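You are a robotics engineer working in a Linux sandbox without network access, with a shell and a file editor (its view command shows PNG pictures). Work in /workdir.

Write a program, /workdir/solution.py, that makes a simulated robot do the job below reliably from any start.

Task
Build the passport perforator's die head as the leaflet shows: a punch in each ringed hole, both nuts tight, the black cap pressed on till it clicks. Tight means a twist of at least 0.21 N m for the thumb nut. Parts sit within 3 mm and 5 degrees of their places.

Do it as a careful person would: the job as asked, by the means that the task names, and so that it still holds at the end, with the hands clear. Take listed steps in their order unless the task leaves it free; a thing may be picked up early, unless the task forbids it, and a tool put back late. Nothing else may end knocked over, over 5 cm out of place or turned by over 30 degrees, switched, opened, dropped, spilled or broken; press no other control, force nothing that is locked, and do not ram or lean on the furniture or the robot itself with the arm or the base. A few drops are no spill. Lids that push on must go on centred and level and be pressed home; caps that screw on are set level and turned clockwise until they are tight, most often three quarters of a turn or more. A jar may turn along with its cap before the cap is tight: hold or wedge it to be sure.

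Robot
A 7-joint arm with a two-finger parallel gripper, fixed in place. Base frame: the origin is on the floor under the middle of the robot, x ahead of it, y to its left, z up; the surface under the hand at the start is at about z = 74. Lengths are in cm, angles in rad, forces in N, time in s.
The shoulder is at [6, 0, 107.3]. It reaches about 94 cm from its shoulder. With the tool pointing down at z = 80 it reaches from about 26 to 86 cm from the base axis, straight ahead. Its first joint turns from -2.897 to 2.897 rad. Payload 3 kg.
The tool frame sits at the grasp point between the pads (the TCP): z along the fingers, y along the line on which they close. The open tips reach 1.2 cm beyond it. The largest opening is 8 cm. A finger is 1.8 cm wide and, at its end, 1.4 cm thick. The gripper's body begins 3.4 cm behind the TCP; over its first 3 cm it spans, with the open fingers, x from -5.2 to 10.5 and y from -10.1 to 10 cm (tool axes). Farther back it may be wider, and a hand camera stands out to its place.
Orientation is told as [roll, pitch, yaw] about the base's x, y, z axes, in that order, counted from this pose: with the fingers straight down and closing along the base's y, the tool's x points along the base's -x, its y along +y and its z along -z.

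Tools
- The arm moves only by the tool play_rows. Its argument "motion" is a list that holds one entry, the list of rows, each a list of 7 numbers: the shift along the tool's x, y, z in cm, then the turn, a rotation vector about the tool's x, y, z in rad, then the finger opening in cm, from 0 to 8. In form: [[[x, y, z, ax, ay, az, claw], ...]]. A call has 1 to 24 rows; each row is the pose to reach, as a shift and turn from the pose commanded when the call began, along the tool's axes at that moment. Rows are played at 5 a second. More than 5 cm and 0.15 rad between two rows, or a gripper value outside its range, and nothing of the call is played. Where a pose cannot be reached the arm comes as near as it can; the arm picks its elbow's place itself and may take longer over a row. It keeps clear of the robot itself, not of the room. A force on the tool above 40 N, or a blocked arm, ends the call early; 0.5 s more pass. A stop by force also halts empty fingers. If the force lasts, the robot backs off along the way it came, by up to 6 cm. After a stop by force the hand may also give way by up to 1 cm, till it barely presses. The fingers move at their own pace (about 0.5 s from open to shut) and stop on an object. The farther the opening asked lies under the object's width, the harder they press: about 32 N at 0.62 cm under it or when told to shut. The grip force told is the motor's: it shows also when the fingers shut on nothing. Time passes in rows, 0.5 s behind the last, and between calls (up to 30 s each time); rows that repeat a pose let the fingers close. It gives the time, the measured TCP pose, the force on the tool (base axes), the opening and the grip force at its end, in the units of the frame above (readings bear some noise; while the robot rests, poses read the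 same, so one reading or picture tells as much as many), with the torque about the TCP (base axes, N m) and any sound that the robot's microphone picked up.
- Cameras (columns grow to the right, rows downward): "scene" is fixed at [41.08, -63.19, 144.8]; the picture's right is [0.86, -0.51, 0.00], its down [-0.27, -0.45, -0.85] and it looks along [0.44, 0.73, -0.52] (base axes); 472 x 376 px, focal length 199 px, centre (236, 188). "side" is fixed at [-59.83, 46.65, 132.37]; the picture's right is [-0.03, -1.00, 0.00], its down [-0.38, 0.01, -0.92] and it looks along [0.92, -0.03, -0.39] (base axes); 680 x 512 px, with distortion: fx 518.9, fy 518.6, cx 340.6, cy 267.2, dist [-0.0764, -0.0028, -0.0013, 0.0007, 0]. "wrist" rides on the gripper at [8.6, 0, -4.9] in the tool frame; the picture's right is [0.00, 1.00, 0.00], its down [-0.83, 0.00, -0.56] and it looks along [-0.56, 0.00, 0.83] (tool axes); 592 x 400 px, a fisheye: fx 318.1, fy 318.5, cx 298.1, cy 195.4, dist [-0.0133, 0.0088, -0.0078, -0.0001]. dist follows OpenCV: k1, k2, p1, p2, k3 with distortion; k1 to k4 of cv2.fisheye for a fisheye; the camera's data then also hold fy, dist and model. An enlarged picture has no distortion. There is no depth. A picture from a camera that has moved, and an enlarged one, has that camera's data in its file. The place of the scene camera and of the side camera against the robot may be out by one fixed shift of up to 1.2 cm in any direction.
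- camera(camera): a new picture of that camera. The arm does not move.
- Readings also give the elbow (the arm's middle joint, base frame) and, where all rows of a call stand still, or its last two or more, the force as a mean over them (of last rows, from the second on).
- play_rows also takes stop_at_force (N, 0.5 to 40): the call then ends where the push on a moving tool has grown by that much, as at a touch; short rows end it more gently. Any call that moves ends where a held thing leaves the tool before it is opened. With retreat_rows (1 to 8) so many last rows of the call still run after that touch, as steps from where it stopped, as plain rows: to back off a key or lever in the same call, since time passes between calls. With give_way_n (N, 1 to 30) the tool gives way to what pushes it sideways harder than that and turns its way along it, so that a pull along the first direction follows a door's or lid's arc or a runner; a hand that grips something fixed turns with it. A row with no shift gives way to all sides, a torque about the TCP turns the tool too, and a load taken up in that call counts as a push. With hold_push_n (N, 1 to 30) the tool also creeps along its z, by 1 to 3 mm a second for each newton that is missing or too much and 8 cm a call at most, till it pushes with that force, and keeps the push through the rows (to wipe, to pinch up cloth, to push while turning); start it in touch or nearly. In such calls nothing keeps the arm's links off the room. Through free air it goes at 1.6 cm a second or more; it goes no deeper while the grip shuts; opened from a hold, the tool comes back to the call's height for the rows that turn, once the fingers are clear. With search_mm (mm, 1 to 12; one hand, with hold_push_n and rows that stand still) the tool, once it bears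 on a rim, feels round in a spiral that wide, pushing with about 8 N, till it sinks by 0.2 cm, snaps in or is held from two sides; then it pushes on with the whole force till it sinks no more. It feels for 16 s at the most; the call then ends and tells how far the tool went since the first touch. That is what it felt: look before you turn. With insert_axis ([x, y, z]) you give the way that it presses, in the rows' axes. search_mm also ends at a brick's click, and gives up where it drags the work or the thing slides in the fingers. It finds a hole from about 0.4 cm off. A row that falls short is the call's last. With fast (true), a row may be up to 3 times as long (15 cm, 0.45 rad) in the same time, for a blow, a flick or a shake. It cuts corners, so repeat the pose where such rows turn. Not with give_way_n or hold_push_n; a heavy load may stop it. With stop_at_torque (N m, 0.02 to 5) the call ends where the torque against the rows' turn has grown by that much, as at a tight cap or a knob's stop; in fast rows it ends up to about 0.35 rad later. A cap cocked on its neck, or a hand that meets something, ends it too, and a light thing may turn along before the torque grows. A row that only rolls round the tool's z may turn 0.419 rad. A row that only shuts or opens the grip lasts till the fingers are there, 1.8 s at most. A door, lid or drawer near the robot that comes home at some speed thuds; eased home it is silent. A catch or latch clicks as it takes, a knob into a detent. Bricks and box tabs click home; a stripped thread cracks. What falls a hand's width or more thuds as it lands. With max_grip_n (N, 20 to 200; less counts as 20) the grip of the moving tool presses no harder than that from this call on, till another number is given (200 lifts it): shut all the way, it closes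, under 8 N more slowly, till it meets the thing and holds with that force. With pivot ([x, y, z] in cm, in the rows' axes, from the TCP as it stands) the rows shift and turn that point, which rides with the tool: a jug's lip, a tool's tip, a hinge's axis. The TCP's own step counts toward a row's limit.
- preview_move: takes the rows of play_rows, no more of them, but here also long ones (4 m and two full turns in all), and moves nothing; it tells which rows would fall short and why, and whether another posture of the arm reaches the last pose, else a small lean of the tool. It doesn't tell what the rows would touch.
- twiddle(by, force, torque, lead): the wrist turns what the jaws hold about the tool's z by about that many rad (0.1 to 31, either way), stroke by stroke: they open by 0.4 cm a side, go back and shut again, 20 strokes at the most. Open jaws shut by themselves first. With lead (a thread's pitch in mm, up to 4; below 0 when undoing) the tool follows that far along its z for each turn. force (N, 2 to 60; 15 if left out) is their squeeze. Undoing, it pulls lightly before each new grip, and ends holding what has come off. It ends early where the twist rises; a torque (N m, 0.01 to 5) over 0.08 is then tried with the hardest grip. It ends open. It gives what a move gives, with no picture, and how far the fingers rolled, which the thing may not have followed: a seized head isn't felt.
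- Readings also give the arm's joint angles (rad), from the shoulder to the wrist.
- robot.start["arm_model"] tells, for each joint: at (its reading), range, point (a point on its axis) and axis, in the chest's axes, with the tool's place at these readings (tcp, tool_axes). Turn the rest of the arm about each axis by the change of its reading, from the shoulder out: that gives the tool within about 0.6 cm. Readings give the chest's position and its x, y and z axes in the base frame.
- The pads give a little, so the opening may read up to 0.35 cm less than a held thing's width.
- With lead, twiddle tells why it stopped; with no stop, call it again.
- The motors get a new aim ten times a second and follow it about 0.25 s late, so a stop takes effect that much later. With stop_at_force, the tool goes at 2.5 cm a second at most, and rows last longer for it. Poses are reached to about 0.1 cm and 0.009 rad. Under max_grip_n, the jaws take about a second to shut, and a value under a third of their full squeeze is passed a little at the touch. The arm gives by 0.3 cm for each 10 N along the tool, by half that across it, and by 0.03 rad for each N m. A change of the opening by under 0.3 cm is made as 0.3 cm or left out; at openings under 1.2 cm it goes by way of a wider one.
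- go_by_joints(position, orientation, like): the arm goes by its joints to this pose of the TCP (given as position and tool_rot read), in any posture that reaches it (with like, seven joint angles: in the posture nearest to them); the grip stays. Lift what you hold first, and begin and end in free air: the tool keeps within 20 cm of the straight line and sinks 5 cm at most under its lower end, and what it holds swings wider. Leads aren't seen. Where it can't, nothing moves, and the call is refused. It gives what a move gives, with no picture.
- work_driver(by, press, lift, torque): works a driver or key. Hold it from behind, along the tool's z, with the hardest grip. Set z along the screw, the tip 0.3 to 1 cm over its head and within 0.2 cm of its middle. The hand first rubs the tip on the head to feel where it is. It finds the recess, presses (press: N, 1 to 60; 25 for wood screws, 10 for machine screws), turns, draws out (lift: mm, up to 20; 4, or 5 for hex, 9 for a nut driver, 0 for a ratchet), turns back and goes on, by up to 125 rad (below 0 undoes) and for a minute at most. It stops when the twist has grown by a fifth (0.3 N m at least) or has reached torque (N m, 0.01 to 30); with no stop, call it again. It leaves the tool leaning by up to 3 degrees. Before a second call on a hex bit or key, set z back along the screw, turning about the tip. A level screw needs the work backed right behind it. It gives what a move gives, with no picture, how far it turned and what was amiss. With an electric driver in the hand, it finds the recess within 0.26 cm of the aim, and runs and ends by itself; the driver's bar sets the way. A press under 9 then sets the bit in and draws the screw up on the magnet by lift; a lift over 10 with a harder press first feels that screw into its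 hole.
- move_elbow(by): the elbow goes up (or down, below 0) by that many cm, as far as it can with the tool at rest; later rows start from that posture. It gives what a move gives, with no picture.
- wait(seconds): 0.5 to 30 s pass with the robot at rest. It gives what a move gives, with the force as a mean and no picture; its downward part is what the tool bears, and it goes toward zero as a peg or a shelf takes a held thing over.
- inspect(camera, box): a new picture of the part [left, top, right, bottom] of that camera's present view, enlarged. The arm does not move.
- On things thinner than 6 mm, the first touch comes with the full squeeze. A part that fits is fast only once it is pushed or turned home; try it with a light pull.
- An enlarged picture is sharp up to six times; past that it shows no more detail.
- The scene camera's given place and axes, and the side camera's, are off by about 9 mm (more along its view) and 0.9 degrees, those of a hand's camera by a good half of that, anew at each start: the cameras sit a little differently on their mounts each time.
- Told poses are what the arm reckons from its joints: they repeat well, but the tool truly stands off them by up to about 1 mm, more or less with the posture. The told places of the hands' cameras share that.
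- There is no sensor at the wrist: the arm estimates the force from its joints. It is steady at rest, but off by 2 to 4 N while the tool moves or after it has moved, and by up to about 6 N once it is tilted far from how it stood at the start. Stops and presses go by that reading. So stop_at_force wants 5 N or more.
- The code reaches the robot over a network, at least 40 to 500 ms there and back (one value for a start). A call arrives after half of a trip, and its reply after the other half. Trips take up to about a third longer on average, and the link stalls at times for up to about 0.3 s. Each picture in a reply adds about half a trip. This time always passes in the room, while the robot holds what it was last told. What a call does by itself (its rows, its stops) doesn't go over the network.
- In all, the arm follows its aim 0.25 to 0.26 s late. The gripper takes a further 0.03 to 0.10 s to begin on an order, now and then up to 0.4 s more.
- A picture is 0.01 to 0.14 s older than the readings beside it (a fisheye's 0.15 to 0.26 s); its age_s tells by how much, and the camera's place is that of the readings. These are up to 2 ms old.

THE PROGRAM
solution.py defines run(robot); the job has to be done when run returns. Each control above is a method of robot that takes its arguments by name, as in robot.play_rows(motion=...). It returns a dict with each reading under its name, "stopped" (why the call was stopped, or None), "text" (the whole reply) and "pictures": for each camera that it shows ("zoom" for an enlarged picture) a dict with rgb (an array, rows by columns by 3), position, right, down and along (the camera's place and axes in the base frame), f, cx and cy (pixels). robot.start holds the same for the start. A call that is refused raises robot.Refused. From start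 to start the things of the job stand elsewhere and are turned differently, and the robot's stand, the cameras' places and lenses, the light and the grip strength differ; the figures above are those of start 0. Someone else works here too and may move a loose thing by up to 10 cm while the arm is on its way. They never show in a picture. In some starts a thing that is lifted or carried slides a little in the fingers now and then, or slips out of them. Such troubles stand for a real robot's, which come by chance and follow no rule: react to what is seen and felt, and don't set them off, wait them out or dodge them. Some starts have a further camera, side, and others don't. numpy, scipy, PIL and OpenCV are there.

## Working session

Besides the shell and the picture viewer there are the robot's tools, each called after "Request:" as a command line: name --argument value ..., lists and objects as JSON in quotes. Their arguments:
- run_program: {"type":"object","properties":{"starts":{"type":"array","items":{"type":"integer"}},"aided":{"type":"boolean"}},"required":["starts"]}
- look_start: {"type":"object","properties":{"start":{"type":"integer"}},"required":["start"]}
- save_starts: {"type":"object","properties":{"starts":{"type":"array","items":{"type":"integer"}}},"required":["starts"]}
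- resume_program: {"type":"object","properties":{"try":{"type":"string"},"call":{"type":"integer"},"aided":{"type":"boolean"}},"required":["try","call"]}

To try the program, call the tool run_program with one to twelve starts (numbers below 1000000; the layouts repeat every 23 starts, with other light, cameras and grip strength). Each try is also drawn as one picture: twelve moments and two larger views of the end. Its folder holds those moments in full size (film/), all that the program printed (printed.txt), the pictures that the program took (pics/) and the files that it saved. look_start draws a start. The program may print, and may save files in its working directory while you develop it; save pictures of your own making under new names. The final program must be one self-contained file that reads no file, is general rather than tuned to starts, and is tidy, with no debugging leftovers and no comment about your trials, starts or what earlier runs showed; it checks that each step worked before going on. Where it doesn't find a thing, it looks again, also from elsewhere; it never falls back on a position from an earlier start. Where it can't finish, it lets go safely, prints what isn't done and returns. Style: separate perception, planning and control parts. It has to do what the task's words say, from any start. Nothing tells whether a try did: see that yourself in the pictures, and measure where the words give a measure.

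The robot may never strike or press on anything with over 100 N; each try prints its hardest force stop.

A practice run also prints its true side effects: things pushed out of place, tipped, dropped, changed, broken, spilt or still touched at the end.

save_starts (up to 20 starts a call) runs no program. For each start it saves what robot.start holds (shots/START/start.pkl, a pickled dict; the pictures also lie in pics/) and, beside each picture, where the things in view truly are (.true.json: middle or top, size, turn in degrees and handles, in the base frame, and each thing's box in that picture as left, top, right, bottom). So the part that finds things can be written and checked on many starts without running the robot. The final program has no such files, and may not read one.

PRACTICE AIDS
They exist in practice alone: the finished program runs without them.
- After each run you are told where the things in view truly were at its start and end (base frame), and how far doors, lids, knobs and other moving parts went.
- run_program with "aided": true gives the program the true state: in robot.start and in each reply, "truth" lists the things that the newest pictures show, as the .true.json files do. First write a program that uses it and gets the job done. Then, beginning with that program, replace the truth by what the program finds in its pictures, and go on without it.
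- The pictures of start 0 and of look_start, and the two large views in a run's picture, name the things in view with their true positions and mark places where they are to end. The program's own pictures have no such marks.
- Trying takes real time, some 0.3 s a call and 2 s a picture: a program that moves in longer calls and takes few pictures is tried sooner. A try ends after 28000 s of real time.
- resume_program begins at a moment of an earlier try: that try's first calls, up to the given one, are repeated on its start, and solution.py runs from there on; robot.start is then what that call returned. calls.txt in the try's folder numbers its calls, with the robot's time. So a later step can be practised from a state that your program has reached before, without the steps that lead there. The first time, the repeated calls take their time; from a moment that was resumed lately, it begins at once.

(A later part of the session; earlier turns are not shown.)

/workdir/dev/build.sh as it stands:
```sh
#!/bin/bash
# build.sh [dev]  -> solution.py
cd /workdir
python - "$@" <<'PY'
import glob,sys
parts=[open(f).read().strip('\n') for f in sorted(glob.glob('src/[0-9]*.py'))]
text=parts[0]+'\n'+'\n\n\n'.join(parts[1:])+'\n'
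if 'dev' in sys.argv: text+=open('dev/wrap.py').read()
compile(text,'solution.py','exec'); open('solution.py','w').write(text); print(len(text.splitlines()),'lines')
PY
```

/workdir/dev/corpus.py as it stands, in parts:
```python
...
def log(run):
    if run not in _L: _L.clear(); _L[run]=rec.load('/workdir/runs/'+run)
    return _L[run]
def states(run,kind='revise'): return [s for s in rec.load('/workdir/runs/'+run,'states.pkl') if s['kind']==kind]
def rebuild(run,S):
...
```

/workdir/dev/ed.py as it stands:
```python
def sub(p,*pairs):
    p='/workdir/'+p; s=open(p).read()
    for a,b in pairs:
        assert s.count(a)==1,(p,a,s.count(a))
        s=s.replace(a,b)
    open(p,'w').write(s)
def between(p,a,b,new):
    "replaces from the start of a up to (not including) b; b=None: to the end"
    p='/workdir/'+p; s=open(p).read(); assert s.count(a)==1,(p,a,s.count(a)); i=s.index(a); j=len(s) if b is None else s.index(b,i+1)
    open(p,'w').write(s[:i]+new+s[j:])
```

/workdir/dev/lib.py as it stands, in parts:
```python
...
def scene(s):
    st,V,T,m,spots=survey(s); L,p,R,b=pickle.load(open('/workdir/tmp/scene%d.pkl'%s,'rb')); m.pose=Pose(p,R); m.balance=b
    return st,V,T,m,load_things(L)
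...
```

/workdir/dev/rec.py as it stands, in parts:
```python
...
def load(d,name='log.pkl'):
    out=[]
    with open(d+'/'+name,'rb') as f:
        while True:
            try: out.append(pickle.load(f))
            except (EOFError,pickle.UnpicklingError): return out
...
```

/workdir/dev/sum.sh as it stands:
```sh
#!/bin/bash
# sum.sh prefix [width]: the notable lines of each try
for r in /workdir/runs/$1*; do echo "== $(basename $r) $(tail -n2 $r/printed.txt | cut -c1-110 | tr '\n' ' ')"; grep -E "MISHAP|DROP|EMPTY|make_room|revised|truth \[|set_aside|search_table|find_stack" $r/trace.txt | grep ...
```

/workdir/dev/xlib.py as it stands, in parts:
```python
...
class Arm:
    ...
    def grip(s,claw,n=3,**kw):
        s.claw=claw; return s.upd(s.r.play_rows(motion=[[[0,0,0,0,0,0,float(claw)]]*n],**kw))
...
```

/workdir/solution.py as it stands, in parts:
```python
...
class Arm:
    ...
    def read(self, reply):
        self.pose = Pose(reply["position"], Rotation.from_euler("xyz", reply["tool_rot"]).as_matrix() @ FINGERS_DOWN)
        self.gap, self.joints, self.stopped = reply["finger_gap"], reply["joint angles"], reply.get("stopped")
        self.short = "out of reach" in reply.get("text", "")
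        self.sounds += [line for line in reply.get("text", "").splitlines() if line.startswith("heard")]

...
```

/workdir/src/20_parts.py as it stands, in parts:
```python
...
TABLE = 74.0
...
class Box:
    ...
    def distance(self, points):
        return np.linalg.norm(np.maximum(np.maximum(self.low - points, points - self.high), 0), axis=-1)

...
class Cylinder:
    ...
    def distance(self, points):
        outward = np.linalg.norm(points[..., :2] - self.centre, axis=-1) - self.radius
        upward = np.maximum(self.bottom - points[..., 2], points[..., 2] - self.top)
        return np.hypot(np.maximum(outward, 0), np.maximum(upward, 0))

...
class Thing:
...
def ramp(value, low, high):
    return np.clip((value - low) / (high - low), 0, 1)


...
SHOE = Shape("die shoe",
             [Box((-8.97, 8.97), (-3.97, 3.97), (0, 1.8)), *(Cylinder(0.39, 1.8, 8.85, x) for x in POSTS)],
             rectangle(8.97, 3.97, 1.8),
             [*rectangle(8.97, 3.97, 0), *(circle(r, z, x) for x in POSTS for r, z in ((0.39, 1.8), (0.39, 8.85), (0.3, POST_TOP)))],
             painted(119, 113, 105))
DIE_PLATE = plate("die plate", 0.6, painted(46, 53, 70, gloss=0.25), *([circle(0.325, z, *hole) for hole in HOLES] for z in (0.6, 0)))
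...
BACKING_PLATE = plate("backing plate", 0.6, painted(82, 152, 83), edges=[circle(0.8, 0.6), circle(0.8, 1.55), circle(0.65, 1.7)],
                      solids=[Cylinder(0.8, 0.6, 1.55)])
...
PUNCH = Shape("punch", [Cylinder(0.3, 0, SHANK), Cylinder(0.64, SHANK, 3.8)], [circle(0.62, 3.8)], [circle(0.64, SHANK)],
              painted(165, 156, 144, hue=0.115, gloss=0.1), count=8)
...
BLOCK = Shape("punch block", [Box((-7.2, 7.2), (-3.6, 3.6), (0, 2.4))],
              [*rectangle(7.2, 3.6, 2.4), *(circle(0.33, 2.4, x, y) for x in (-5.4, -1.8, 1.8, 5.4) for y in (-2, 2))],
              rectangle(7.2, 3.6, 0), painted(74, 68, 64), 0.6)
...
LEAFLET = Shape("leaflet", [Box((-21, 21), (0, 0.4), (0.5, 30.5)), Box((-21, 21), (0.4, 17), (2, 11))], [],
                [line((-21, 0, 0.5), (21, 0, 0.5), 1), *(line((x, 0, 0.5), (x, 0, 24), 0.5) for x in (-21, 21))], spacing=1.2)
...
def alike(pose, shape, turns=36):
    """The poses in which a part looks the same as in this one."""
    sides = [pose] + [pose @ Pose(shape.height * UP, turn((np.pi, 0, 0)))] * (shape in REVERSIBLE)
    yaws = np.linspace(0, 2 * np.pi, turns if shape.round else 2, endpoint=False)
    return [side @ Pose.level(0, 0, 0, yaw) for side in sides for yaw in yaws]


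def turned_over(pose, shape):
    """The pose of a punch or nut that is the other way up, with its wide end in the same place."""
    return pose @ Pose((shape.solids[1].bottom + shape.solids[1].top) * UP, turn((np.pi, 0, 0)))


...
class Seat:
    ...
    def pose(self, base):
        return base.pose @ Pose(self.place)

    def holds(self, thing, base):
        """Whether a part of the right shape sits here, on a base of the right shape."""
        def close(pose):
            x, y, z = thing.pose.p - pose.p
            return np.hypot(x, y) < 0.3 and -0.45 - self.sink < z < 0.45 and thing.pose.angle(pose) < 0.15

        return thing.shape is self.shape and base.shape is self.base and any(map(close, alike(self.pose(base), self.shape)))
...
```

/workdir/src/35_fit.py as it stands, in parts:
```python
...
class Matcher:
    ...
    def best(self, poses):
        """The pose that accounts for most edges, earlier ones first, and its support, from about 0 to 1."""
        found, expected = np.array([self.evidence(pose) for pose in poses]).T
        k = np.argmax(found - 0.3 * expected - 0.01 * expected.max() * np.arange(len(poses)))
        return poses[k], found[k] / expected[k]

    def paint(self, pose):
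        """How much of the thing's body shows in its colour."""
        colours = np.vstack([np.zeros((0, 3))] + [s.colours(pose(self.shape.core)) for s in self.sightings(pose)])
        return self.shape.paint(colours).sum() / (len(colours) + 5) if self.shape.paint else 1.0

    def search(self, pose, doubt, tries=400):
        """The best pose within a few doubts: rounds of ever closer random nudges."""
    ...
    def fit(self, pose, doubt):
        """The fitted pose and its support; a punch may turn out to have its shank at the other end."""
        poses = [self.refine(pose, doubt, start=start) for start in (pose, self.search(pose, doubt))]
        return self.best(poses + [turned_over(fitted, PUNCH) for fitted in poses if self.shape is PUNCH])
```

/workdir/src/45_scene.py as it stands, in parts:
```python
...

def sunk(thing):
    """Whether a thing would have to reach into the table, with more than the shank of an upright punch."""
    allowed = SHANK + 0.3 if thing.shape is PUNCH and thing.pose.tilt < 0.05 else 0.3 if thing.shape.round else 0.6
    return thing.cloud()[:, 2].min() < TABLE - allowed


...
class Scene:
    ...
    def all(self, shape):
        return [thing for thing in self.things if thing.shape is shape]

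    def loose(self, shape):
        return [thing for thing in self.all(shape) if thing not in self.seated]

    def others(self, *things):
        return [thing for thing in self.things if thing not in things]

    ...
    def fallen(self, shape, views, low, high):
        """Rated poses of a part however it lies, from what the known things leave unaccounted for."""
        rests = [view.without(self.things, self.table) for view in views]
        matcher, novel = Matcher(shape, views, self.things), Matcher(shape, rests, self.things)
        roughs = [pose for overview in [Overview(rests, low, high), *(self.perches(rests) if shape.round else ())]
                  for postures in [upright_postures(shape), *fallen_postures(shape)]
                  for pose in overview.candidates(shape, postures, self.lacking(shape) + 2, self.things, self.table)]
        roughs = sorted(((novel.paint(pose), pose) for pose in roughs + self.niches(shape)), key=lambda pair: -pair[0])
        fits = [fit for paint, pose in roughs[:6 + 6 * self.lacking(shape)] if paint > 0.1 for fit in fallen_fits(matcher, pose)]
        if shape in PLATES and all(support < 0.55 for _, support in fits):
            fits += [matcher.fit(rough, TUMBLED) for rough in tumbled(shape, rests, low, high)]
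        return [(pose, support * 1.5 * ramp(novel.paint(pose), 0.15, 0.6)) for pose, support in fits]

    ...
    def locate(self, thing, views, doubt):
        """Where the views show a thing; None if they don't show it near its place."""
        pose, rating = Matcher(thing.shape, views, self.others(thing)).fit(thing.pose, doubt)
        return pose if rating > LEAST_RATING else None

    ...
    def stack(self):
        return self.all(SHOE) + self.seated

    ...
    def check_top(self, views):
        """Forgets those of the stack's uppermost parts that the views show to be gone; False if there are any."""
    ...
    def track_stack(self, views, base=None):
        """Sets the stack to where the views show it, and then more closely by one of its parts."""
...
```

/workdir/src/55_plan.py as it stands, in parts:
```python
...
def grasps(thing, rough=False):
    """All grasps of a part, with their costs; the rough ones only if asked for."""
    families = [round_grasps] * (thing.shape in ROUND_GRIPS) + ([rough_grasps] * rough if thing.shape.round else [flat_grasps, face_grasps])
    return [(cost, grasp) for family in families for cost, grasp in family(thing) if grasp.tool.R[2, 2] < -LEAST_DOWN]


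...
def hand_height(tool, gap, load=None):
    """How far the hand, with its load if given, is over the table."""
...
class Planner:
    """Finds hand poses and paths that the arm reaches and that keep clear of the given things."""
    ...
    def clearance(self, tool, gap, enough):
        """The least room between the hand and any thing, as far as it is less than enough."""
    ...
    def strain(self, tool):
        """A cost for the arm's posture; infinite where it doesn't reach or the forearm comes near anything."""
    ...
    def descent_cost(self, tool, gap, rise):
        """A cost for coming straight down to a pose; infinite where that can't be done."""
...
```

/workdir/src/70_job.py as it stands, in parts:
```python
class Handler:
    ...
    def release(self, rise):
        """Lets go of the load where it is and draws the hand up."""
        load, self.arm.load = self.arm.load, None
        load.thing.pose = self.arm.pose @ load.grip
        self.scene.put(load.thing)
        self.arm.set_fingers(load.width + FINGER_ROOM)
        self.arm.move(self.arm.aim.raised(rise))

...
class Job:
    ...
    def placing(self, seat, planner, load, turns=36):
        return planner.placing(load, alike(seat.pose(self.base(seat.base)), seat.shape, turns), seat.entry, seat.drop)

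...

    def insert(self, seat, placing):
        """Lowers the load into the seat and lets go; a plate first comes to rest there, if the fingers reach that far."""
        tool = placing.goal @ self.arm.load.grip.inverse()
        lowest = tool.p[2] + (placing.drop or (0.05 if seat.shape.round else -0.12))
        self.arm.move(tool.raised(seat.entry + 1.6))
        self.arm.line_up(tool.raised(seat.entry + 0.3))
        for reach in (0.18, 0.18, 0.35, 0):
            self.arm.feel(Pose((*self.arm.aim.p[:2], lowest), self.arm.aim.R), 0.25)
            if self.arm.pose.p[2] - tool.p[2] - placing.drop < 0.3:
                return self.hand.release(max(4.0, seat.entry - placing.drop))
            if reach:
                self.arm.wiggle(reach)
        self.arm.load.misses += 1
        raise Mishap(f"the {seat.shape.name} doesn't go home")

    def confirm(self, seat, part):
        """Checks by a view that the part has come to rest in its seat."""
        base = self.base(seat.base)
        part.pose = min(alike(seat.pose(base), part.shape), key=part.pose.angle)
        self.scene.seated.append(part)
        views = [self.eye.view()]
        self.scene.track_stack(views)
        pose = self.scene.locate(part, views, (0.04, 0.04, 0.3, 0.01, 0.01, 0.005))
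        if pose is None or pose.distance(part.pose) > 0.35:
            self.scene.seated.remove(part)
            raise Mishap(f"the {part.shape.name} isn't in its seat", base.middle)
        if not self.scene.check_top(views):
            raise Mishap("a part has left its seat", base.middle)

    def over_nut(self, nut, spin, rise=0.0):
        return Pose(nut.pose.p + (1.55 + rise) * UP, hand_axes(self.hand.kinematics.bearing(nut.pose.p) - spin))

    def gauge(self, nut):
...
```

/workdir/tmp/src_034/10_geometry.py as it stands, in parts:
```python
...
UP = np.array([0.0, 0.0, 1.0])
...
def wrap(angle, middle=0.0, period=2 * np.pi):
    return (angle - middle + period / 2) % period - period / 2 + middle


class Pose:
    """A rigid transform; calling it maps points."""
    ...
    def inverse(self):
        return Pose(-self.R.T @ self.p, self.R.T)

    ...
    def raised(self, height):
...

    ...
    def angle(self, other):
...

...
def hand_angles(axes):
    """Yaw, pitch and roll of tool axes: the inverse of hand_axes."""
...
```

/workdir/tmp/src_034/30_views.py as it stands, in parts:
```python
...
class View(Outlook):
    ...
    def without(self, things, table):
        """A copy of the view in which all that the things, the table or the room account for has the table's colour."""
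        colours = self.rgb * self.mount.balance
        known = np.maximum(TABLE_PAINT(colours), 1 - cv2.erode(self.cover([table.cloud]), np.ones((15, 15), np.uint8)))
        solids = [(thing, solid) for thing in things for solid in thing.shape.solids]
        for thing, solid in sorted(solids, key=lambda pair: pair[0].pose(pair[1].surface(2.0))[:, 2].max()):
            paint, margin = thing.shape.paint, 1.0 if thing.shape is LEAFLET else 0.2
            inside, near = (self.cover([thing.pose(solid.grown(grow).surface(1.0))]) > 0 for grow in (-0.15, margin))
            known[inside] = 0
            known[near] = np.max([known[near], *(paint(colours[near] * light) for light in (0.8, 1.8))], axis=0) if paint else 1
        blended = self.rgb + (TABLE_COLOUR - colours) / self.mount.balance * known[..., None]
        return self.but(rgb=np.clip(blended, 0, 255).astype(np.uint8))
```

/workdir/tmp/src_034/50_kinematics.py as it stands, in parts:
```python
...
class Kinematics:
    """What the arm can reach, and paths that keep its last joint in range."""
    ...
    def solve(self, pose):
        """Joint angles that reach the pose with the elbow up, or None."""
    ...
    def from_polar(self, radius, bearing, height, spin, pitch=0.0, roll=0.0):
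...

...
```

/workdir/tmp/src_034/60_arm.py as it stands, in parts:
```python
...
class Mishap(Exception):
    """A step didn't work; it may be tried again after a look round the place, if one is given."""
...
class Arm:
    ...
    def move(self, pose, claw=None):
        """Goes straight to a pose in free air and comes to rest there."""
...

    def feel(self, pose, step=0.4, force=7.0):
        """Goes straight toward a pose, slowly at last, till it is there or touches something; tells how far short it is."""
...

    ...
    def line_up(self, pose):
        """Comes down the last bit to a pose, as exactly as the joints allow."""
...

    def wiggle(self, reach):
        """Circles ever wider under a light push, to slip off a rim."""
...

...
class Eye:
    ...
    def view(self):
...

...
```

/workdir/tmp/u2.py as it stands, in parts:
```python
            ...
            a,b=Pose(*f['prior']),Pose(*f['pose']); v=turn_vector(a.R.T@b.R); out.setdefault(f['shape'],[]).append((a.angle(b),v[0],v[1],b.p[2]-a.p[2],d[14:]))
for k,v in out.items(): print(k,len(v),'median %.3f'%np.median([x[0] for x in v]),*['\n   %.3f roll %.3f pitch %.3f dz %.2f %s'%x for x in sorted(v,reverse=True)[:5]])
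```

View /workdir/tmp/a.png

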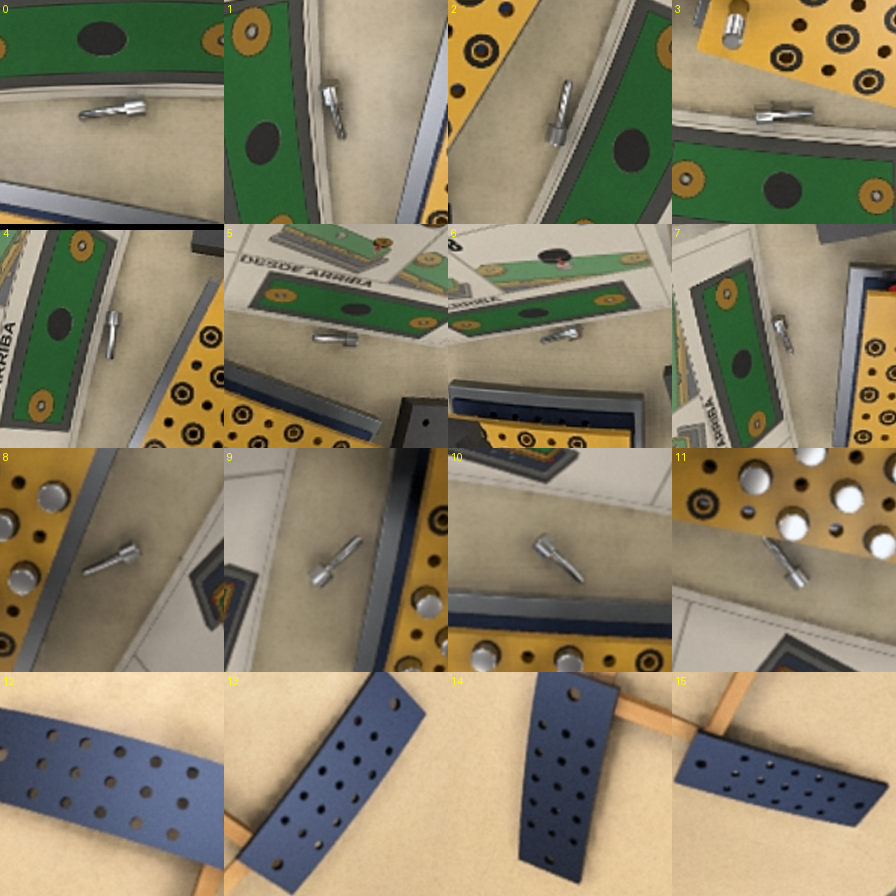

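```bash
cd /workdir && export OMP_NUM_THREADS=1 OPENBLAS_NUM_THREADS=1; cat src/50_kinematics.py; cat > tmp/u4.py <<'E'
"why no grasp"
import sys; sys.path.insert(0,'/workdir/dev')
from corpus import *
run='035_start36'; S=next(s for s in states(run) if s['n']==251); sc,V,T,m=rebuild(run,S); k=Kinematics(log(run)[0][2]); aim=Pose(*S['aim'])
th=[t for t in sc.loose(PUNCH) if t.pose.tilt>1][0]; sh=sc.stack()[0].pose; Lf=sc.all(LEAFLET)[0]
print('punch',sh.inverse()(th.middle),sh.R.T@th.pose.R[:,2],'leaflet foot',sh.inverse()(Lf.pose(np.array([[-21,0,.5],[21,0,.5]]))))
P=Planner(k,sc.others(th),aim); PL=Planner(k,[Lf],aim); PS=Planner(k,sc.stack(),aim); rows=[]
for c,g in grasps(th,True):
    gap=g.width+1; a,b=PL.clearance(g.tool,gap,1),PS.clearance(g.tool,gap,1); y,p,r=hand_angles(g.tool.R)
    rows.append((min(a,b),a,b,hand_height(g.tool,gap),wrap(y-sh.yaw),p,r,g.width,g.rough,g))
rows=[r for r in rows if r[3]>.04]; rows.sort(key=lambda r:-r[0]); print(len(rows))
for r in rows[:8]: print(np.round(r[:9],2),P.descent_cost(r[9].tool,r[7]+1,6),P.strain(r[9].tool))
for s in range(23):
    st,V,T,m,K=scene(s); sh=next(t for t in K if t.shape is SHOE).pose; Lf=[t for t in K if t.shape is LEAFLET]
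    if Lf: f=sh.inverse()(Lf[0].pose(np.array([[-21,0,.5],[21,0,.5]]))); print(s,f[:,:2].round().ravel().astype(int),end='; ')
E
python tmp/u4.py
```

```text
# =====================================================================================
# Planning
# =====================================================================================


class Kinematics:
    """What the arm can reach, and paths that keep its last joint in range."""

    ELBOW_BEND = 0.62
    JOINT_MARGIN = 0.12

    def __init__(self, start):
        model = start["arm_model"]
        chest = Pose(start["chest position"], np.array(start["chest axes"]).T)
        self.zero = np.array(model["at"])
        self.points = chest(model["point"])
        self.axes = unit(np.array(model["axis"]) @ chest.R.T)
        tool_axes = Rotation.from_matrix(np.array(model["tool_axes"]).T).as_matrix()
        self.tool = chest @ Pose(model["tcp"], tool_axes)
        self.low, self.high = np.array(model["range"]).T + [[self.JOINT_MARGIN], [-self.JOINT_MARGIN]]
        self.low[3] = self.ELBOW_BEND
        self.mid_spin = (self.low[6] + self.high[6]) / 2

    def forward(self, joints):
        """The tool's pose, and each joint's place and axis."""
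        R, shift = np.eye(3), np.zeros(3)
        points, axes = [], []
        for point, axis, angle in zip(self.points, self.axes, joints - self.zero):
            points.append(R @ point + shift)
            axes.append(R @ axis)
            R = R @ turn(axis * angle)
            shift = points[-1] - R @ point
        return Pose(shift, R) @ self.tool, np.array(points), np.array(axes)

    def solve(self, pose):
        """Joint angles that reach the pose with the elbow up, or None."""
        radius, bearing, _, spin = self.polar(pose)[:4]
        joints = np.clip([bearing, radius / 50 - 0.8, 0, 3.6 - radius / 32, 0, 1.1, spin], self.low, self.high)
        ease = np.array([1, 1, 0.1, 1, 1, 1, 1])
        for _ in range(40):
            tool, points, axes = self.forward(joints)
            error = np.r_[(pose.p - tool.p) / 30, cv2.Rodrigues(pose.R @ tool.R.T)[0].ravel()]
            if np.linalg.norm(error) < 1e-3:
                return joints if abs(joints[2]) < 0.9 else None
            jacobian = np.vstack([np.cross(axes, tool.p - points).T / 30, axes.T])
            free = ease.copy()
            for _ in range(2):
                weighted = jacobian * free
                step = weighted.T @ np.linalg.solve(weighted @ jacobian.T + 1e-3 * np.eye(6), error)
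                free[((joints <= self.low) & (step < 0)) | ((joints >= self.high) & (step > 0))] = 0
            if np.abs(step).max() < 2e-4:
                break
            joints = np.clip(joints + step * min(1, 0.4 / np.abs(step).max()), self.low, self.high)
        return None

    def bearing(self, point):
        return np.arctan2(point[1] - self.points[0, 1], point[0] - self.points[0, 0])

    def spin(self, pose):
        """About the last joint's angle."""
        return wrap(self.bearing(pose.p) - hand_yaw(pose.R), self.mid_spin)

    def polar(self, pose):
        """Radius, bearing, height, spin, pitch and roll."""
        radius = np.linalg.norm(pose.p[:2] - self.points[0, :2])
        return np.array([radius, self.bearing(pose.p), pose.p[2], self.spin(pose), *hand_angles(pose.R)[1:]])

    def from_polar(self, radius, bearing, height, spin, pitch=0.0, roll=0.0):
        x, y = self.points[0, :2] + radius * np.array([np.cos(bearing), np.sin(bearing)])
        return Pose((x, y, height), hand_axes(bearing - spin, pitch, roll))

    def sweep(self, start, end):
        """Poses from start (left out) to end, swinging round the shoulder."""
        a, b = self.polar(start), self.polar(end)
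        length = np.linalg.norm((b - a)[:3] * [1, max(a[0], b[0]), 1])
        angle = abs((b - a)[1] - (b - a)[3]) + np.linalg.norm((b - a)[4:])
        count = int(max(length / 4.0, angle / 0.135)) + 1
        return [self.from_polar(*(a + (b - a) * k / count)) for k in range(1, count + 1)]


def straight(start, end, step=2.5):
    """Poses from start (left out) to end on a line, at most a step apart."""
    count = int(max(start.distance(end) / step, start.angle(end) / 0.135)) + 1
    return [start.toward(end, k / count) for k in range(1, count + 1)]


punch [ 0.563 -6.222  0.523] [ 0.804 -0.582  0.12 ] leaflet foot [[ 16.46  -11.639   0.425]
 [-25.314  -7.287   0.442]]
1213
[ 0.    0.    0.    0.15  2.52 -0.4   0.    1.3   0.  ] inf 0.12021972161969985
[ 0.    0.    0.    0.2   2.52 -0.4   0.    1.3   0.  ] inf 0.11472962476342825
[ 0.    0.    0.    0.38  2.52 -0.4   0.    1.3   0.  ] inf 0.11891730585653691
[ 0.    0.    0.    0.07  2.52 -0.27  0.    1.3   0.  ] inf 0.14738621063695115
[ 0.    0.    0.    0.19  2.52 -0.27  0.    1.3   0.  ] inf 0.14760201724318078
[ 0.    0.    0.    0.31  2.52 -0.27  0.    1.3   0.  ] inf 0.1469381394032748
[ 0.    0.    0.    0.43  2.52 -0.27  0.    1.3   0.  ] inf 0.1471342257642251
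[ 0.    0.    0.    0.17  2.52 -0.14  0.    1.3   0.  ] inf 0.15804677101786999
0 [ 16 -22 -26 -20]; 1 [ 2 38 31  7]; 2 [  9  28  18 -13]; 3 [ 34  14  19 -26]; 4 [ 24 -17 -18 -19]; 5 [ 20 -19 -22 -14]; 6 [ 24  -4  -8 -31]; 7 [ 33  12  19 -28]; 8 [ 11 -16 -31 -20]; 9 [ 12 -12 -30 -12]; 10 [27 34 33 -8]; 11 [ 11 -22 -29 -10]; 12 [ 29  -3 -12 -12]; 13 [ 16 -12 -25  -7]; 14 [ 16 -16 -26 -14]; 15 [ 12 -16 -29 -21]; 16 [ 14 -23 -27 -14]; 17 [ 34 -13  -8 -10]; 18 [ 19  -6 -23 -10]; 19 [ 16  19  24 -22]; 20 [ 18 -14 -24  -7]; 21 [ 15 -14 -27 -14]; 22 [ 21 -10 -21 -11]; 
```

```bash
cd /workdir && export OMP_NUM_THREADS=1 OPENBLAS_NUM_THREADS=1; cat > tmp/u5.py <<'E'
import sys; sys.path.insert(0,'/workdir/dev')
from corpus import *
run='035_start9'; S=next(s for s in states(run) if s['n']==64); sc,V,T,m=rebuild(run,S); st=log(run)[0][2]; k=Kinematics(st); print(np.array(st['arm_model']['range']).T, k.points[0])
th=sc.all(DIE_PLATE)[0]; print('corners',[round(float(np.hypot(*(th.pose((x,y,.6))-k.points[0])[:2])),1) for x in(-8.3,8.3) for y in (-2.8,2.8)])
for bend in (.62,.5):
  k.low[3]=bend
  for spin in (0,-np.pi):
    out=[]
    for p in (0,.25,.5,.75,1.0):
        pitch=p if spin else -p; best=0
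        for r in np.arange(70,100,.5):
            t=k.from_polar(r,1.2,75.3,spin,pitch)@Pose(-1.2*UP)
            if k.solve(t) is not None: best=r; h=hand_height(t,0)
        out.append('%.2f:%.1f(h%.1f)'%(pitch,best,h))
    print(bend,spin,*out)
rad=[]
for s in range(23):
    st,V,T,m,K=scene(s); k=Kinematics(st); rad.append(sorted([(int(np.hypot(*(t.middle-k.points[0])[:2])),t.shape.name[:3]) for t in K if t.shape.paint and t.shape is not BLOCK],reverse=True)[:3])
print(*['%d:'%s+','.join('%d%s'%x for x in r) for s,r in enumerate(rad)])
E
python tmp/u5.py; grep -h "revised: gone [a-z]" runs/0[23]*/trace.txt | grep -v T1.45 | sed 's/  */ /g; s/\[ /[/g' | python -c "
import sys,re,numpy as np
for l in sys.stdin:
    m=re.search(r'gone ([a-z ]+)@\[([^\]]*)\][^|]*\| new \1@\[([^\]]*)\]',l)
    if m:
        a,b=(np.array(g.split(),float) for g in m.groups()[1:]); d=np.linalg.norm((a-b)[:2])
        if 3<d<11 and a[2]<76: print(m[1][:7],'%.0f>%.0f'%(np.hypot(a[0]-6,a[1]),np.hypot(b[0]-6,b[1])),end='; ')
"
```

```text
[[-2.862 -1.728 -2.862  0.105 -2.862 -0.576 -3.648]
 [ 2.862  1.728  2.862  3.037  2.862  3.124  2.077]] [  6.02  -0.01 107.3 ]
corners [92.5, 87.3, 99.6, 94.8]
0.62 0 0.00:79.5(h1.3) -0.25:84.5(h1.1) -0.50:87.5(h0.4) -0.75:89.5(h-2.7) -1.00:89.0(h-5.6)
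0.62 -3.141592653589793 0.00:79.5(h1.3) 0.25:84.5(h1.1) 0.50:87.5(h0.9) 0.75:89.5(h0.7) 1.00:89.0(h-0.5)
0.5 0 0.00:80.0(h1.3) -0.25:84.5(h1.1) -0.50:88.0(h0.4) -0.75:89.5(h-2.7) -1.00:89.0(h-5.6)
0.5 -3.141592653589793 0.00:80.0(h1.3) 0.25:84.5(h1.1) 0.50:88.0(h0.9) 0.75:89.5(h0.7) 1.00:89.0(h-0.5)
0:83pun,83bac,80thu 1:85pun,77pun,71pun 2:73pun,71pun,70pun 3:85pun,80bac,76cap 4:79pun,79pun,75pun 5:84pun,82spr,80cap 6:84bac,83spr,71pun 7:86pun,77pun,76thu 8:86pun,75bac,66spr 9:85die,83spr,80thu 10:83pun,80bac,72pun 11:86cap,79pun,77pun 12:84bac,74pun,74pun 13:83bac,69spr,65pun 14:86bac,83pun,82pun 15:75thu,74pun,74bac 16:80bac,78pun,71pun 17:76pun,76bac,70pun 18:84bac,83pun,77pun 19:84bac,83cap,77pun 20:87thu,76pun,73cap 21:81thu,78pun,77pun 22:85pun,81pun,72bac
punch h 58>64; backing 75>78; spring 71>72; die pla 50>45; die pla 51>53; cap 87>80; punch h 46>51; cap 69>73; spring 69>66; thumb n 47>41; thumb n 43>36; punch h 41>42; spring 60>52; spring 69>73; spring 75>75; spring 69>67; punch h 46>49; spring 62>58; die pla 85>93; 
```

```bash
cd /workdir && export OMP_NUM_THREADS=1 OPENBLAS_NUM_THREADS=1; python - <<'E'
import sys; sys.path.insert(0,'dev')
from ed import *
sub('src/30_views.py',
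('''            paint, margin = thing.shape.paint, 1.0 if thing.shape is LEAFLET else 0.2
''','''            paint, margin = thing.shape.paint, 0.35 if thing.shape is LEAFLET else 0.2
'''))
E
sed -i 's/if len(S\[.views.\])>6/if len(S["views"])>9/' tmp/c1.py
(timeout 550 python tmp/c1.py 035_start{36,32,13,43,20,11,34,14} > tmp/o1.txt 2>&1 &  timeout 550 python tmp/c8.py 035_start12:125 035_start12:134 035_start12:171 035_start12:273 035_start12:282 035_start12:332 > tmp/o2.txt 2>&1; wait); cut -c1-150 tmp/o1.txt; cut -c1-250 tmp/o2.txt
```

```text
start36 159 truth  punch/82 d6 | T 0.39 0.39 0.31 | F 0.25 z-0.9 0.16 z-1.0 | new 0.14 8s
start36 251 truth  punch/82 d0 | T 0.36 0.36 0.27 | F 0.37 z-0.9 0.37 z-0.9 | new 1.91 10s
start32 134 truth holder/0 d1 | T 1.13 1.13 1.04 | F 0.60 z0.5 0.60 z0.5 | new 0.09 12s
start32 186 truth  punch/0 d0 | T 0.87 0.87 0.79 | F 0.45 z5.9 0.41 z7.7 | new 0.16 9s
start32 221 truth  punch/82 d4 | T 0.45 0.44 0.44 | F 0.29 z-0.9 0.26 z-0.9 | new 0.15 10s
start13 243 truth  punch/180 d6 | T 0.38 0.38 0.33 | F 0.86 z-0.9 0.86 z-0.9 | new 2.80 9s
start13 283 truth  punch/82 d3 | T 0.54 0.54 0.54 | F 0.28 z-0.7 0.28 z-0.8 | new 0.08 10s
start43 181 truth  punch/82 d11 | T 0.37 0.36 0.29 | F 0.97 z-0.0 0.91 z0.0 | new 0.03 10s
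start43 240 truth  punch/82 d5 | T 0.42 0.42 0.34 | F 0.88 z-0.0 0.88 z-0.0 | new 0.08 10s
start20 196 truth  punch/82 d9 | T 0.50 0.50 0.48 | F 0.39 z-0.9 0.39 z-0.9 | new 0.08 9s
start11 190 truth | T | F 0.76 z-0.9 0.58 z1.9 | new punch 8s
start11 212 truth | T | F 0.68 z0.5 0.60 z0.5 | new punch punch 9s
start11 311 truth  punch/82 d4 | T 0.60 0.60 0.59 | F 0.50 z-0.9 0.48 z-0.9 | new 0.07 7s
start34 148 truth  punch/82 d17 | T 0.48 0.48 0.42 | F 0.25 z-0.9 0.25 z-0.9 | new 0.05 8s
start34 182 truth  punch/82 d14  punch/82 d12 | T 0.46 0.46 0.40 | F 0.41 z-0.9 0.33 z-0.9 | new 0.08 0.09 10s
start34 252 truth  punch/82 d11  punch/0 d0 | T 0.89 0.89 0.83 | F 0.49 z6.0 0.38 z7.8 | new 0.13 0.05 12s
start34 270 truth  punch/82 d32  punch/82 d3 | T 0.48 0.48 0.38 | F 0.27 z-0.9 0.27 z-0.9 | new 0.04 7s
start14 150 truth  punch/82 d6 | T 0.52 0.52 0.51 | F 0.30 z-0.9 0.27 z0.5 | new 0.09 9s
start14 203 truth  punch/82 d5  punch/82 d8 | T 0.49 0.49 0.45 | F 0.72 z-0.9 0.44 z-0.9 | new 0.20 0.18 11s
start14 276 truth  punch/82 d3  punch/82 d18 | T 0.55 0.55 0.46 | F 0.35 z-0.9 0.35 z-0.9 | new 0.14 11s
035_start12:125 8s new [] missing ['punch'] | top ['0.26 punch t1.5 z0.5 e0.0', '0.21 punch t1.5 z0.4 e0.1', '0.10 punch t1.5 z0.5 e0.1', '0.10 punch t1.5 z0.5 e0.2', '0.08 punch t1.5 z0.5 e0.1']
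035_start12:134 7s new [] missing ['punch'] | top ['0.17 punch t0.0 z1.9 e0.1', '0.08 punch t1.5 z0.5 e0.3', '0.07 punch t1.5 z0.5 e0.1', '0.06 punch t1.5 z0.5 e0.2', '0.04 punch t0.0 z1.9 e8.4']
035_start12:171 22s new [] missing ['punch'] | top ['0.19 punch t1.5 z0.5 e0.0', '0.19 punch t1.5 z0.5 e0.0', '0.13 punch t1.4 z0.6 e0.1', '0.09 punch t1.5 z0.5 e0.2', '0.08 punch t0.0 z-0.9 e1.8']
035_start12:273 4s new [] missing ['punch'] | top ['0.16 punch t3.1 z4.7 e5.4', '0.13 punch t0.0 z1.9 e3.2', '0.11 punch t0.0 z1.9 e3.2', '0.08 punch t0.0 z1.9 e3.9', '0.03 punch t3.1 z4.7 e4.1']
035_start12:282 7s new [] missing ['punch'] | top ['0.24 punch t0.0 z1.9 e10.8', '0.21 punch t1.5 z0.5 e0.1', '0.19 punch t1.4 z0.4 e0.1', '0.08 punch t1.5 z0.5 e0.2', '0.06 punch t1.5 z0.5 e0.1']
035_start12:332 27s new ['punch t1.5 z0.5 e0.1', 'punch t1.5 z0.5 e0.1'] missing [] | top ['0.34 punch t1.5 z0.5 e0.1', '0.31 punch t1.5 z0.5 e0.1', '0.29 punch t1.5 z0.5 e0.1', '0.28 punch t1.5 z0.5 e0.1', '0.28 punch t1.5 z0.5 e0.1']
```

```bash
cd /workdir; grep -c "0.35 if thing.shape is LEAFLET" src/30_views.py; for s in 11 13 34; do dev/sum.sh 035_start$s 150 20; done; grep -c "follow_hint" runs/035*/trace.txt | tr '\n' ' '; grep -A1 follow_hint runs/035*/trace.txt | grep -c look_round
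```

```text
1
== 035_start11 Stopped: dev stop. Not done: seat a thumb nut (2x), run down a thumb nut (2x), tighten a thumb nut (2x), seat  calls 413 sim 869 real 1377 cpu 239 drops 2 MB 215 
180 MISHAP the punch slipped out of the fingers
190 new punch@[58.49 37.97 71.2] err
199 DROP punch u 0.63 [40.95 53.41 87.31]/[-2.27 -0. -0.]
212 new punch@[23.97 45.16 74.3]T1.45 err
274 > set_aside .
286 > set_aside .
298 > set_aside .
300 DROP punch u 0.20 [56.34 36.21 81.56]/[-2.78 0. 0.]
311 new punch@[60.19 32.04 74.3]T1.45 err [0.03 -0.06 0.03]
334 MISHAP the punch doesn't go home
349 MISHAP the punch isn't in its seat
360 revised: gone punch@[37.34 55.44 77.13] | new punch@[36.4 58.38 80.1]T1.45 err [-0.03 0.08 -0.07]
368 > set_aside .
== 035_start13 Stopped: dev stop. Not done: seat a thumb nut (2x), run down a thumb nut (2x), tighten a thumb nut (2x), seat  calls 323 sim 766 real 1144 cpu 207 drops 2 MB 216 
100 MISHAP things have moved round the punch holder
109 revised: gone punch holder@[13.68 45.55 74.05] | new punch holder@[18.68 47.23 74.] err [-0.03 0.03 -0.]
232 DROP punch u 0.36 [26.67 40.67 85.17]/[2.28 -0. -0.]
243 new punch@[27.38 42.83 71.2] err [-0.02 0.03 -2.8]
269 > set_aside .
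271 DROP punch u 0.45 [26.45 41.1 81.65]/[0.59 0.02 0.01]
283 new punch@[26.99 46.15 74.3]T1.45 err [0.03 0.07 0.03]
== 035_start34 Stopped: dev stop. Not done: seat a thumb nut (2x), run down a thumb nut (2x), tighten a thumb nut (2x), seat  calls 342 sim 690 real 1076 cpu 179 drops 4 MB 220 
137 DROP punch u 0.52 [44.62 51.27 87.28]/[0.98 0. 0.]
148 new punch@[38. 68.3 74.3]T1.45 err [-0.04 -0.02 0.03]
171 DROP punch u 0.57 [46.34 51.73 90.25]/[2.71 -0. 0.]
182 new punch@[42.07 44.4 74.3]T1.45 err [-0.06 0.06 0.03]
241 DROP punch u 0.89 [40. 55.97 85.67]/[2.72 0. -0.]
252 new punch@[39.91 55.93 76.99] err [-0.06 -0.04 -0.11]
259 DROP punch u 0.20 [51.9 30.87 87.19]/[-0.95 -0. -0.]
270 new punch@[52.05 41.08 74.3]T1.45 err [-0.03 -0.01 0.03]
298 > set_aside .
runs/035_start11/trace.txt:0 runs/035_start12/trace.txt:30 runs/035_start13/trace.txt:0 runs/035_start14/trace.txt:0 runs/035_start20/trace.txt:0 runs/035_start32/trace.txt:0 runs/035_start34/trace.txt:0 runs/035_start36/trace.txt:0 runs/035_start43/trace.txt:0 runs/035_start9/trace.txt:0 19
```

```bash
cd /workdir && export OMP_NUM_THREADS=1 OPENBLAS_NUM_THREADS=1; python - <<'E'
import sys; sys.path.insert(0,'dev')
from ed import *
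sub('src/35_fit.py',
('''        """The fitted pose and its support; a punch may turn out to have its shank at the other end."""
''','''        """The fitted pose and its support; a standing punch may turn out to be the other way up."""
'''),
('''        return self.best(poses + [turned_over(fitted, PUNCH) for fitted in poses if self.shape is PUNCH])''',
'''        if self.shape is PUNCH and abs(pose.R[2, 2]) > 0.7:
            poses += [turned_over(fitted, PUNCH) for fitted in poses]
        return self.best(poses)'''))
sub('src/45_scene.py',
('''        return [(pose, support * 1.5 * ramp(novel.paint(pose), 0.15, 0.6)) for pose, support in fits]''',
'''        return [(pose, support * odds(pose) * ramp(novel.paint(pose), 0.15, 0.6)) for pose, support in fits]'''),
('''def sunk(thing):''','''def odds(pose):
    """The weight of a fallen part's pose; one that shows only a punch's head suits too many pictures."""
    return 0.75 if pose.p[2] < TABLE - 1 else 1.5


def sunk(thing):'''))
sub('src/20_parts.py',
('''            return np.hypot(x, y) < 0.3 and -0.45 - self.sink < z < 0.45 and thing.pose.angle(pose) < 0.15
''','''            askew = thing.pose.angle(pose) > (0.15 if self.shape.round else 0.02)
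            return np.hypot(x, y) < 0.3 and -0.45 - self.sink < z < 0.45 and not askew
'''))
between('src/70_job.py','    def insert(self','    def over_nut(','''    def insert(self, seat, placing):
        """Lowers the load into the seat and lets go; a plate first comes to rest there, if the fingers reach that far."""
        tool = placing.goal @ self.arm.load.grip.inverse()
        lowest = tool.p[2] + (placing.drop or (0.05 if seat.shape.round else -0.12))
        self.arm.move(tool.raised(seat.entry + 1.6))
        self.arm.line_up(tool.raised(seat.entry + 0.3))
        for reach in (0.18, 0.18, 0.35, 0):
            self.arm.feel(Pose((*self.arm.aim.p[:2], lowest), self.arm.aim.R), 0.25)
            if self.arm.pose.p[2] - tool.p[2] - placing.drop < 0.3:
                if seat.shape is BACKING_PLATE:
                    self.arm.wiggle(0.15)  # One end may hang on the shoulder that the posts have just over this seat.
                return self.hand.release(max(4.0, seat.entry - placing.drop))
            if reach:
                self.arm.wiggle(reach)
        self.arm.load.misses += 1
        raise Mishap(f"the {seat.shape.name} doesn't go home")

    def confirm(self, seat, part):
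        """Checks by a view that the part has come to rest in its seat."""
        base = self.base(seat.base)
        part.pose = min(alike(seat.pose(base), part.shape), key=part.pose.angle)
        self.scene.seated.append(part)
        views = [self.eye.view()]
        self.scene.track_stack(views)
        pose = self.scene.locate(part, views, (0.04, 0.04, 0.3, 0.01, 0.01, 0.005))
        if pose is None or pose.distance(part.pose) > 0.35 or not seat.holds(Thing(part.shape, pose), base):
            self.scene.seated.remove(part)
            raise Mishap(f"the {part.shape.name} isn't in its seat", base.middle)
        if not self.scene.check_top(views):
            raise Mishap("a part has left its seat", base.middle)

''')
E
sed -i 's/sorted(v,reverse=True)\[:5\]/sorted(v,reverse=True)[5:12]/' tmp/u2.py; python tmp/u2.py | tail -8
python tmp/c8.py 035_start36:251 035_start13:243 035_start11:190 030_start38:257 034_start9:295 2>&1 | cut -c1-260; grep -n "034_start36" -A3 /dev/null; dev/tr.sh 035_start11 326 352 150 | grep -v -E "chk|stack " | head -30
```

```text
backing plate 91 median 0.008 
   0.025 roll 0.000 pitch 0.025 dz 0.10 034_start36 
   0.025 roll -0.010 pitch -0.023 dz 0.07 034_start36 
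   0.024 roll -0.004 pitch 0.023 dz 0.06 034_start13 
   0.016 roll 0.016 pitch -0.002 dz -0.00 034_start36 
   0.015 roll 0.014 pitch -0.005 dz 0.10 030_start35 
   0.014 roll -0.013 pitch 0.003 dz -0.02 031_start4 
   0.014 roll -0.014 pitch 0.002 dz -0.01 031_start2
035_start36:251 10s new ['punch t1.5 z0.5 e0.1'] missing [] | top ['0.36 punch t1.5 z0.5 e0.1', '0.36 punch t1.5 z0.5 e0.1', '0.27 punch t1.5 z0.5 e0.1', '0.24 punch t1.6 z0.7 e0.3', '0.19 punch t0.0 z-0.9 e1.9']
035_start13:243 9s new ['punch t0.0 z-0.9 e2.8'] missing [] | top ['0.43 punch t0.0 z-0.9 e2.8', '0.43 punch t0.0 z-0.9 e2.8', '0.39 punch t0.0 z-0.9 e2.8', '0.38 punch t3.1 z1.9 e0.0', '0.38 punch t3.1 z1.9 e0.0']
035_start11:190 8s new ['punch t3.1 z1.9 e?'] missing [] | top ['0.58 punch t3.1 z1.9 e?', '0.57 punch t3.1 z1.9 e?', '0.57 punch t3.1 z1.9 e?', '0.52 punch t3.1 z1.9 e?', '0.52 punch t3.1 z1.9 e?']
030_start38:257 21s new ['punch t0.0 z-0.9 e?'] missing [] | top ['0.28 punch t0.0 z-0.9 e?', '0.28 punch t0.0 z-0.9 e?', '0.27 punch t0.0 z-0.9 e?', '0.25 punch t0.1 z-0.8 e?', '0.25 punch t0.1 z-0.8 e?']
034_start9:295 9s new ['punch t3.1 z1.9 e0.1'] missing [] | top ['0.51 punch t3.1 z1.9 e0.1', '0.51 punch t3.1 z1.9 e0.1', '0.48 punch t3.1 z1.9 e0.2', '0.39 punch t0.0 z-0.9 e2.8', '0.38 punch t3.1 z1.8 e0.2']
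 327 689.4 lined [-.02 -.02 .12] [0 -.01 .02]
 328 691.3 feel e [.07 0 1.26] stopped in row 6: the force on the tool changed by
 328 691.3 > wiggle .18
 330 697.5 feel e [.02 .09 .99] stopped in row 4: the force on the tool changed by
 330 697.5 > wiggle .18
 332 703.6 feel e [-.05 -.02 .78] stopped in row 3: the force on the tool changed by
 332 703.6 > wiggle .35
 334 709.7 feel e [.03 0 .65] stopped in row 3: the force on the tool changed by
 334 709.7 MISHAP the punch doesn't go home
 334 709.7 > recover None
 335 710.9 > fill punch[4.2 1.8 -1.8]
 335 710.9 > sight punch[4.2 1.8 -1.8]
 336 713.2 went [36.83 56.24 85.61]/[2.1 1.1 -.02] e [.01 -.07 0] q [.28 1. -.95 -.61]
 338 713.2 load punch .47 d [.3 -.5 .04] [-.02 -.01 0] err [.55 -.86 -.94]
 338 713.2 load punch .37 d [.33 -.51 .02] [-.04 -.02 0] err [.51 -.85 -.95]
 338 713.2 load punch .60 d [.66 -1.14 -.09] [-.18 -.1 0] err [.75 -1.2 -1.1]
 339 717.2 went [36.86 56.78 86.04]/[1.93 .9 0] e [.05 0 -.06] q [.35 .96 -.8 -.52]
 341 717.2 load punch .62 d [.02 -.01 .03] [0 0 0] err [.49 -1.15 -1.39]
 341 717.2 load punch .65 d [.01 -.02 .03] [0 0 0] err [.48 -1.16 -1.38]
 341 717.2 load punch .64 d [.02 -.02 .07] [0 0 0] err [.49 -1.16 -1.34]
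 341 717.2 = drop .90 [37.38 55.41 77.15]/[0 0 .36] grip [-2.64 .01 3.94]/[1.57 0 -.9]
 341 717.2 > insert punch[4.2 1.8 -1.8] drop .90 [37.38 55.41 77.15]/[0 0 .36]
 345 722.8 lined [.04 -.01 .05] [.04 -.01 -.01]
 346 725.9 feel e [-.03 .03 .25] 
 346 725.9 > release 4.00
 347 727.3 fingers 2.3 2.34
 348 728.6 > confirm punch[4.2 1.8 -1.8] punch@[37.37 55.45 78.29]
 349 728.6 fit punch .18 d [.01 -.05 6.67] [-2.93 -1.11 0] err [.35 -1.11 1.5]
 349 728.6 MISHAP the punch isn't in its seat
 349 728.6 > recover [41.89 54.95 79.43]
```

```bash
cd /workdir && dev/build.sh && python - <<'E'
import ast,re,collections
s=open('solution.py').read(); L=s.splitlines(); t=ast.parse(s)
print('over 120:',sum(len(l)>120 for l in L),'over 130:',sum(len(l)>130 for l in L),'max',max(map(len,L)))
words=collections.Counter(re.findall(r'[A-Za-z_]\w*',s))
defs=[n.name for n in ast.walk(t) if isinstance(n,(ast.FunctionDef,ast.ClassDef))]+[x.id for n in ast.walk(t) if isinstance(n,ast.Assign) for g in n.targets for x in ast.walk(g) if isinstance(x,ast.Name)]+[x.attr for n in ast.walk(t) if isinstance(n,ast.Assign) for g in n.targets for x in ast.walk(g) if isinstance(x,ast.Attribute)]+[a.asname or a.name for n in ast.walk(t) if isinstance(n,(ast.Import,ast.ImportFrom)) for a in n.names]
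print('once:',sorted({d for d in defs if words[d]==1}))
for f in [n for n in ast.walk(t) if isinstance(n,ast.FunctionDef)]:
    names=collections.Counter(x.id for x in ast.walk(f) if isinstance(x,ast.Name) and isinstance(x.ctx,ast.Load))
    un=[a.arg for a in f.args.args if a.arg!='self' and not names[a.arg]]+[x.id for x in ast.walk(f) if isinstance(x,ast.Name) and isinstance(x.ctx,ast.Store) and not names[x.id] and x.id!='_']
    if un: print(f.name,un)
E
echo '{}' > dev/cfg.json; dev/build.sh dev
```

```text
2289 lines
over 120: 64 over 130: 17 max 145
once: ['__call__', '__matmul__']
silhouette ['eye']
add ['plane', 'plane']
2437 lines
```

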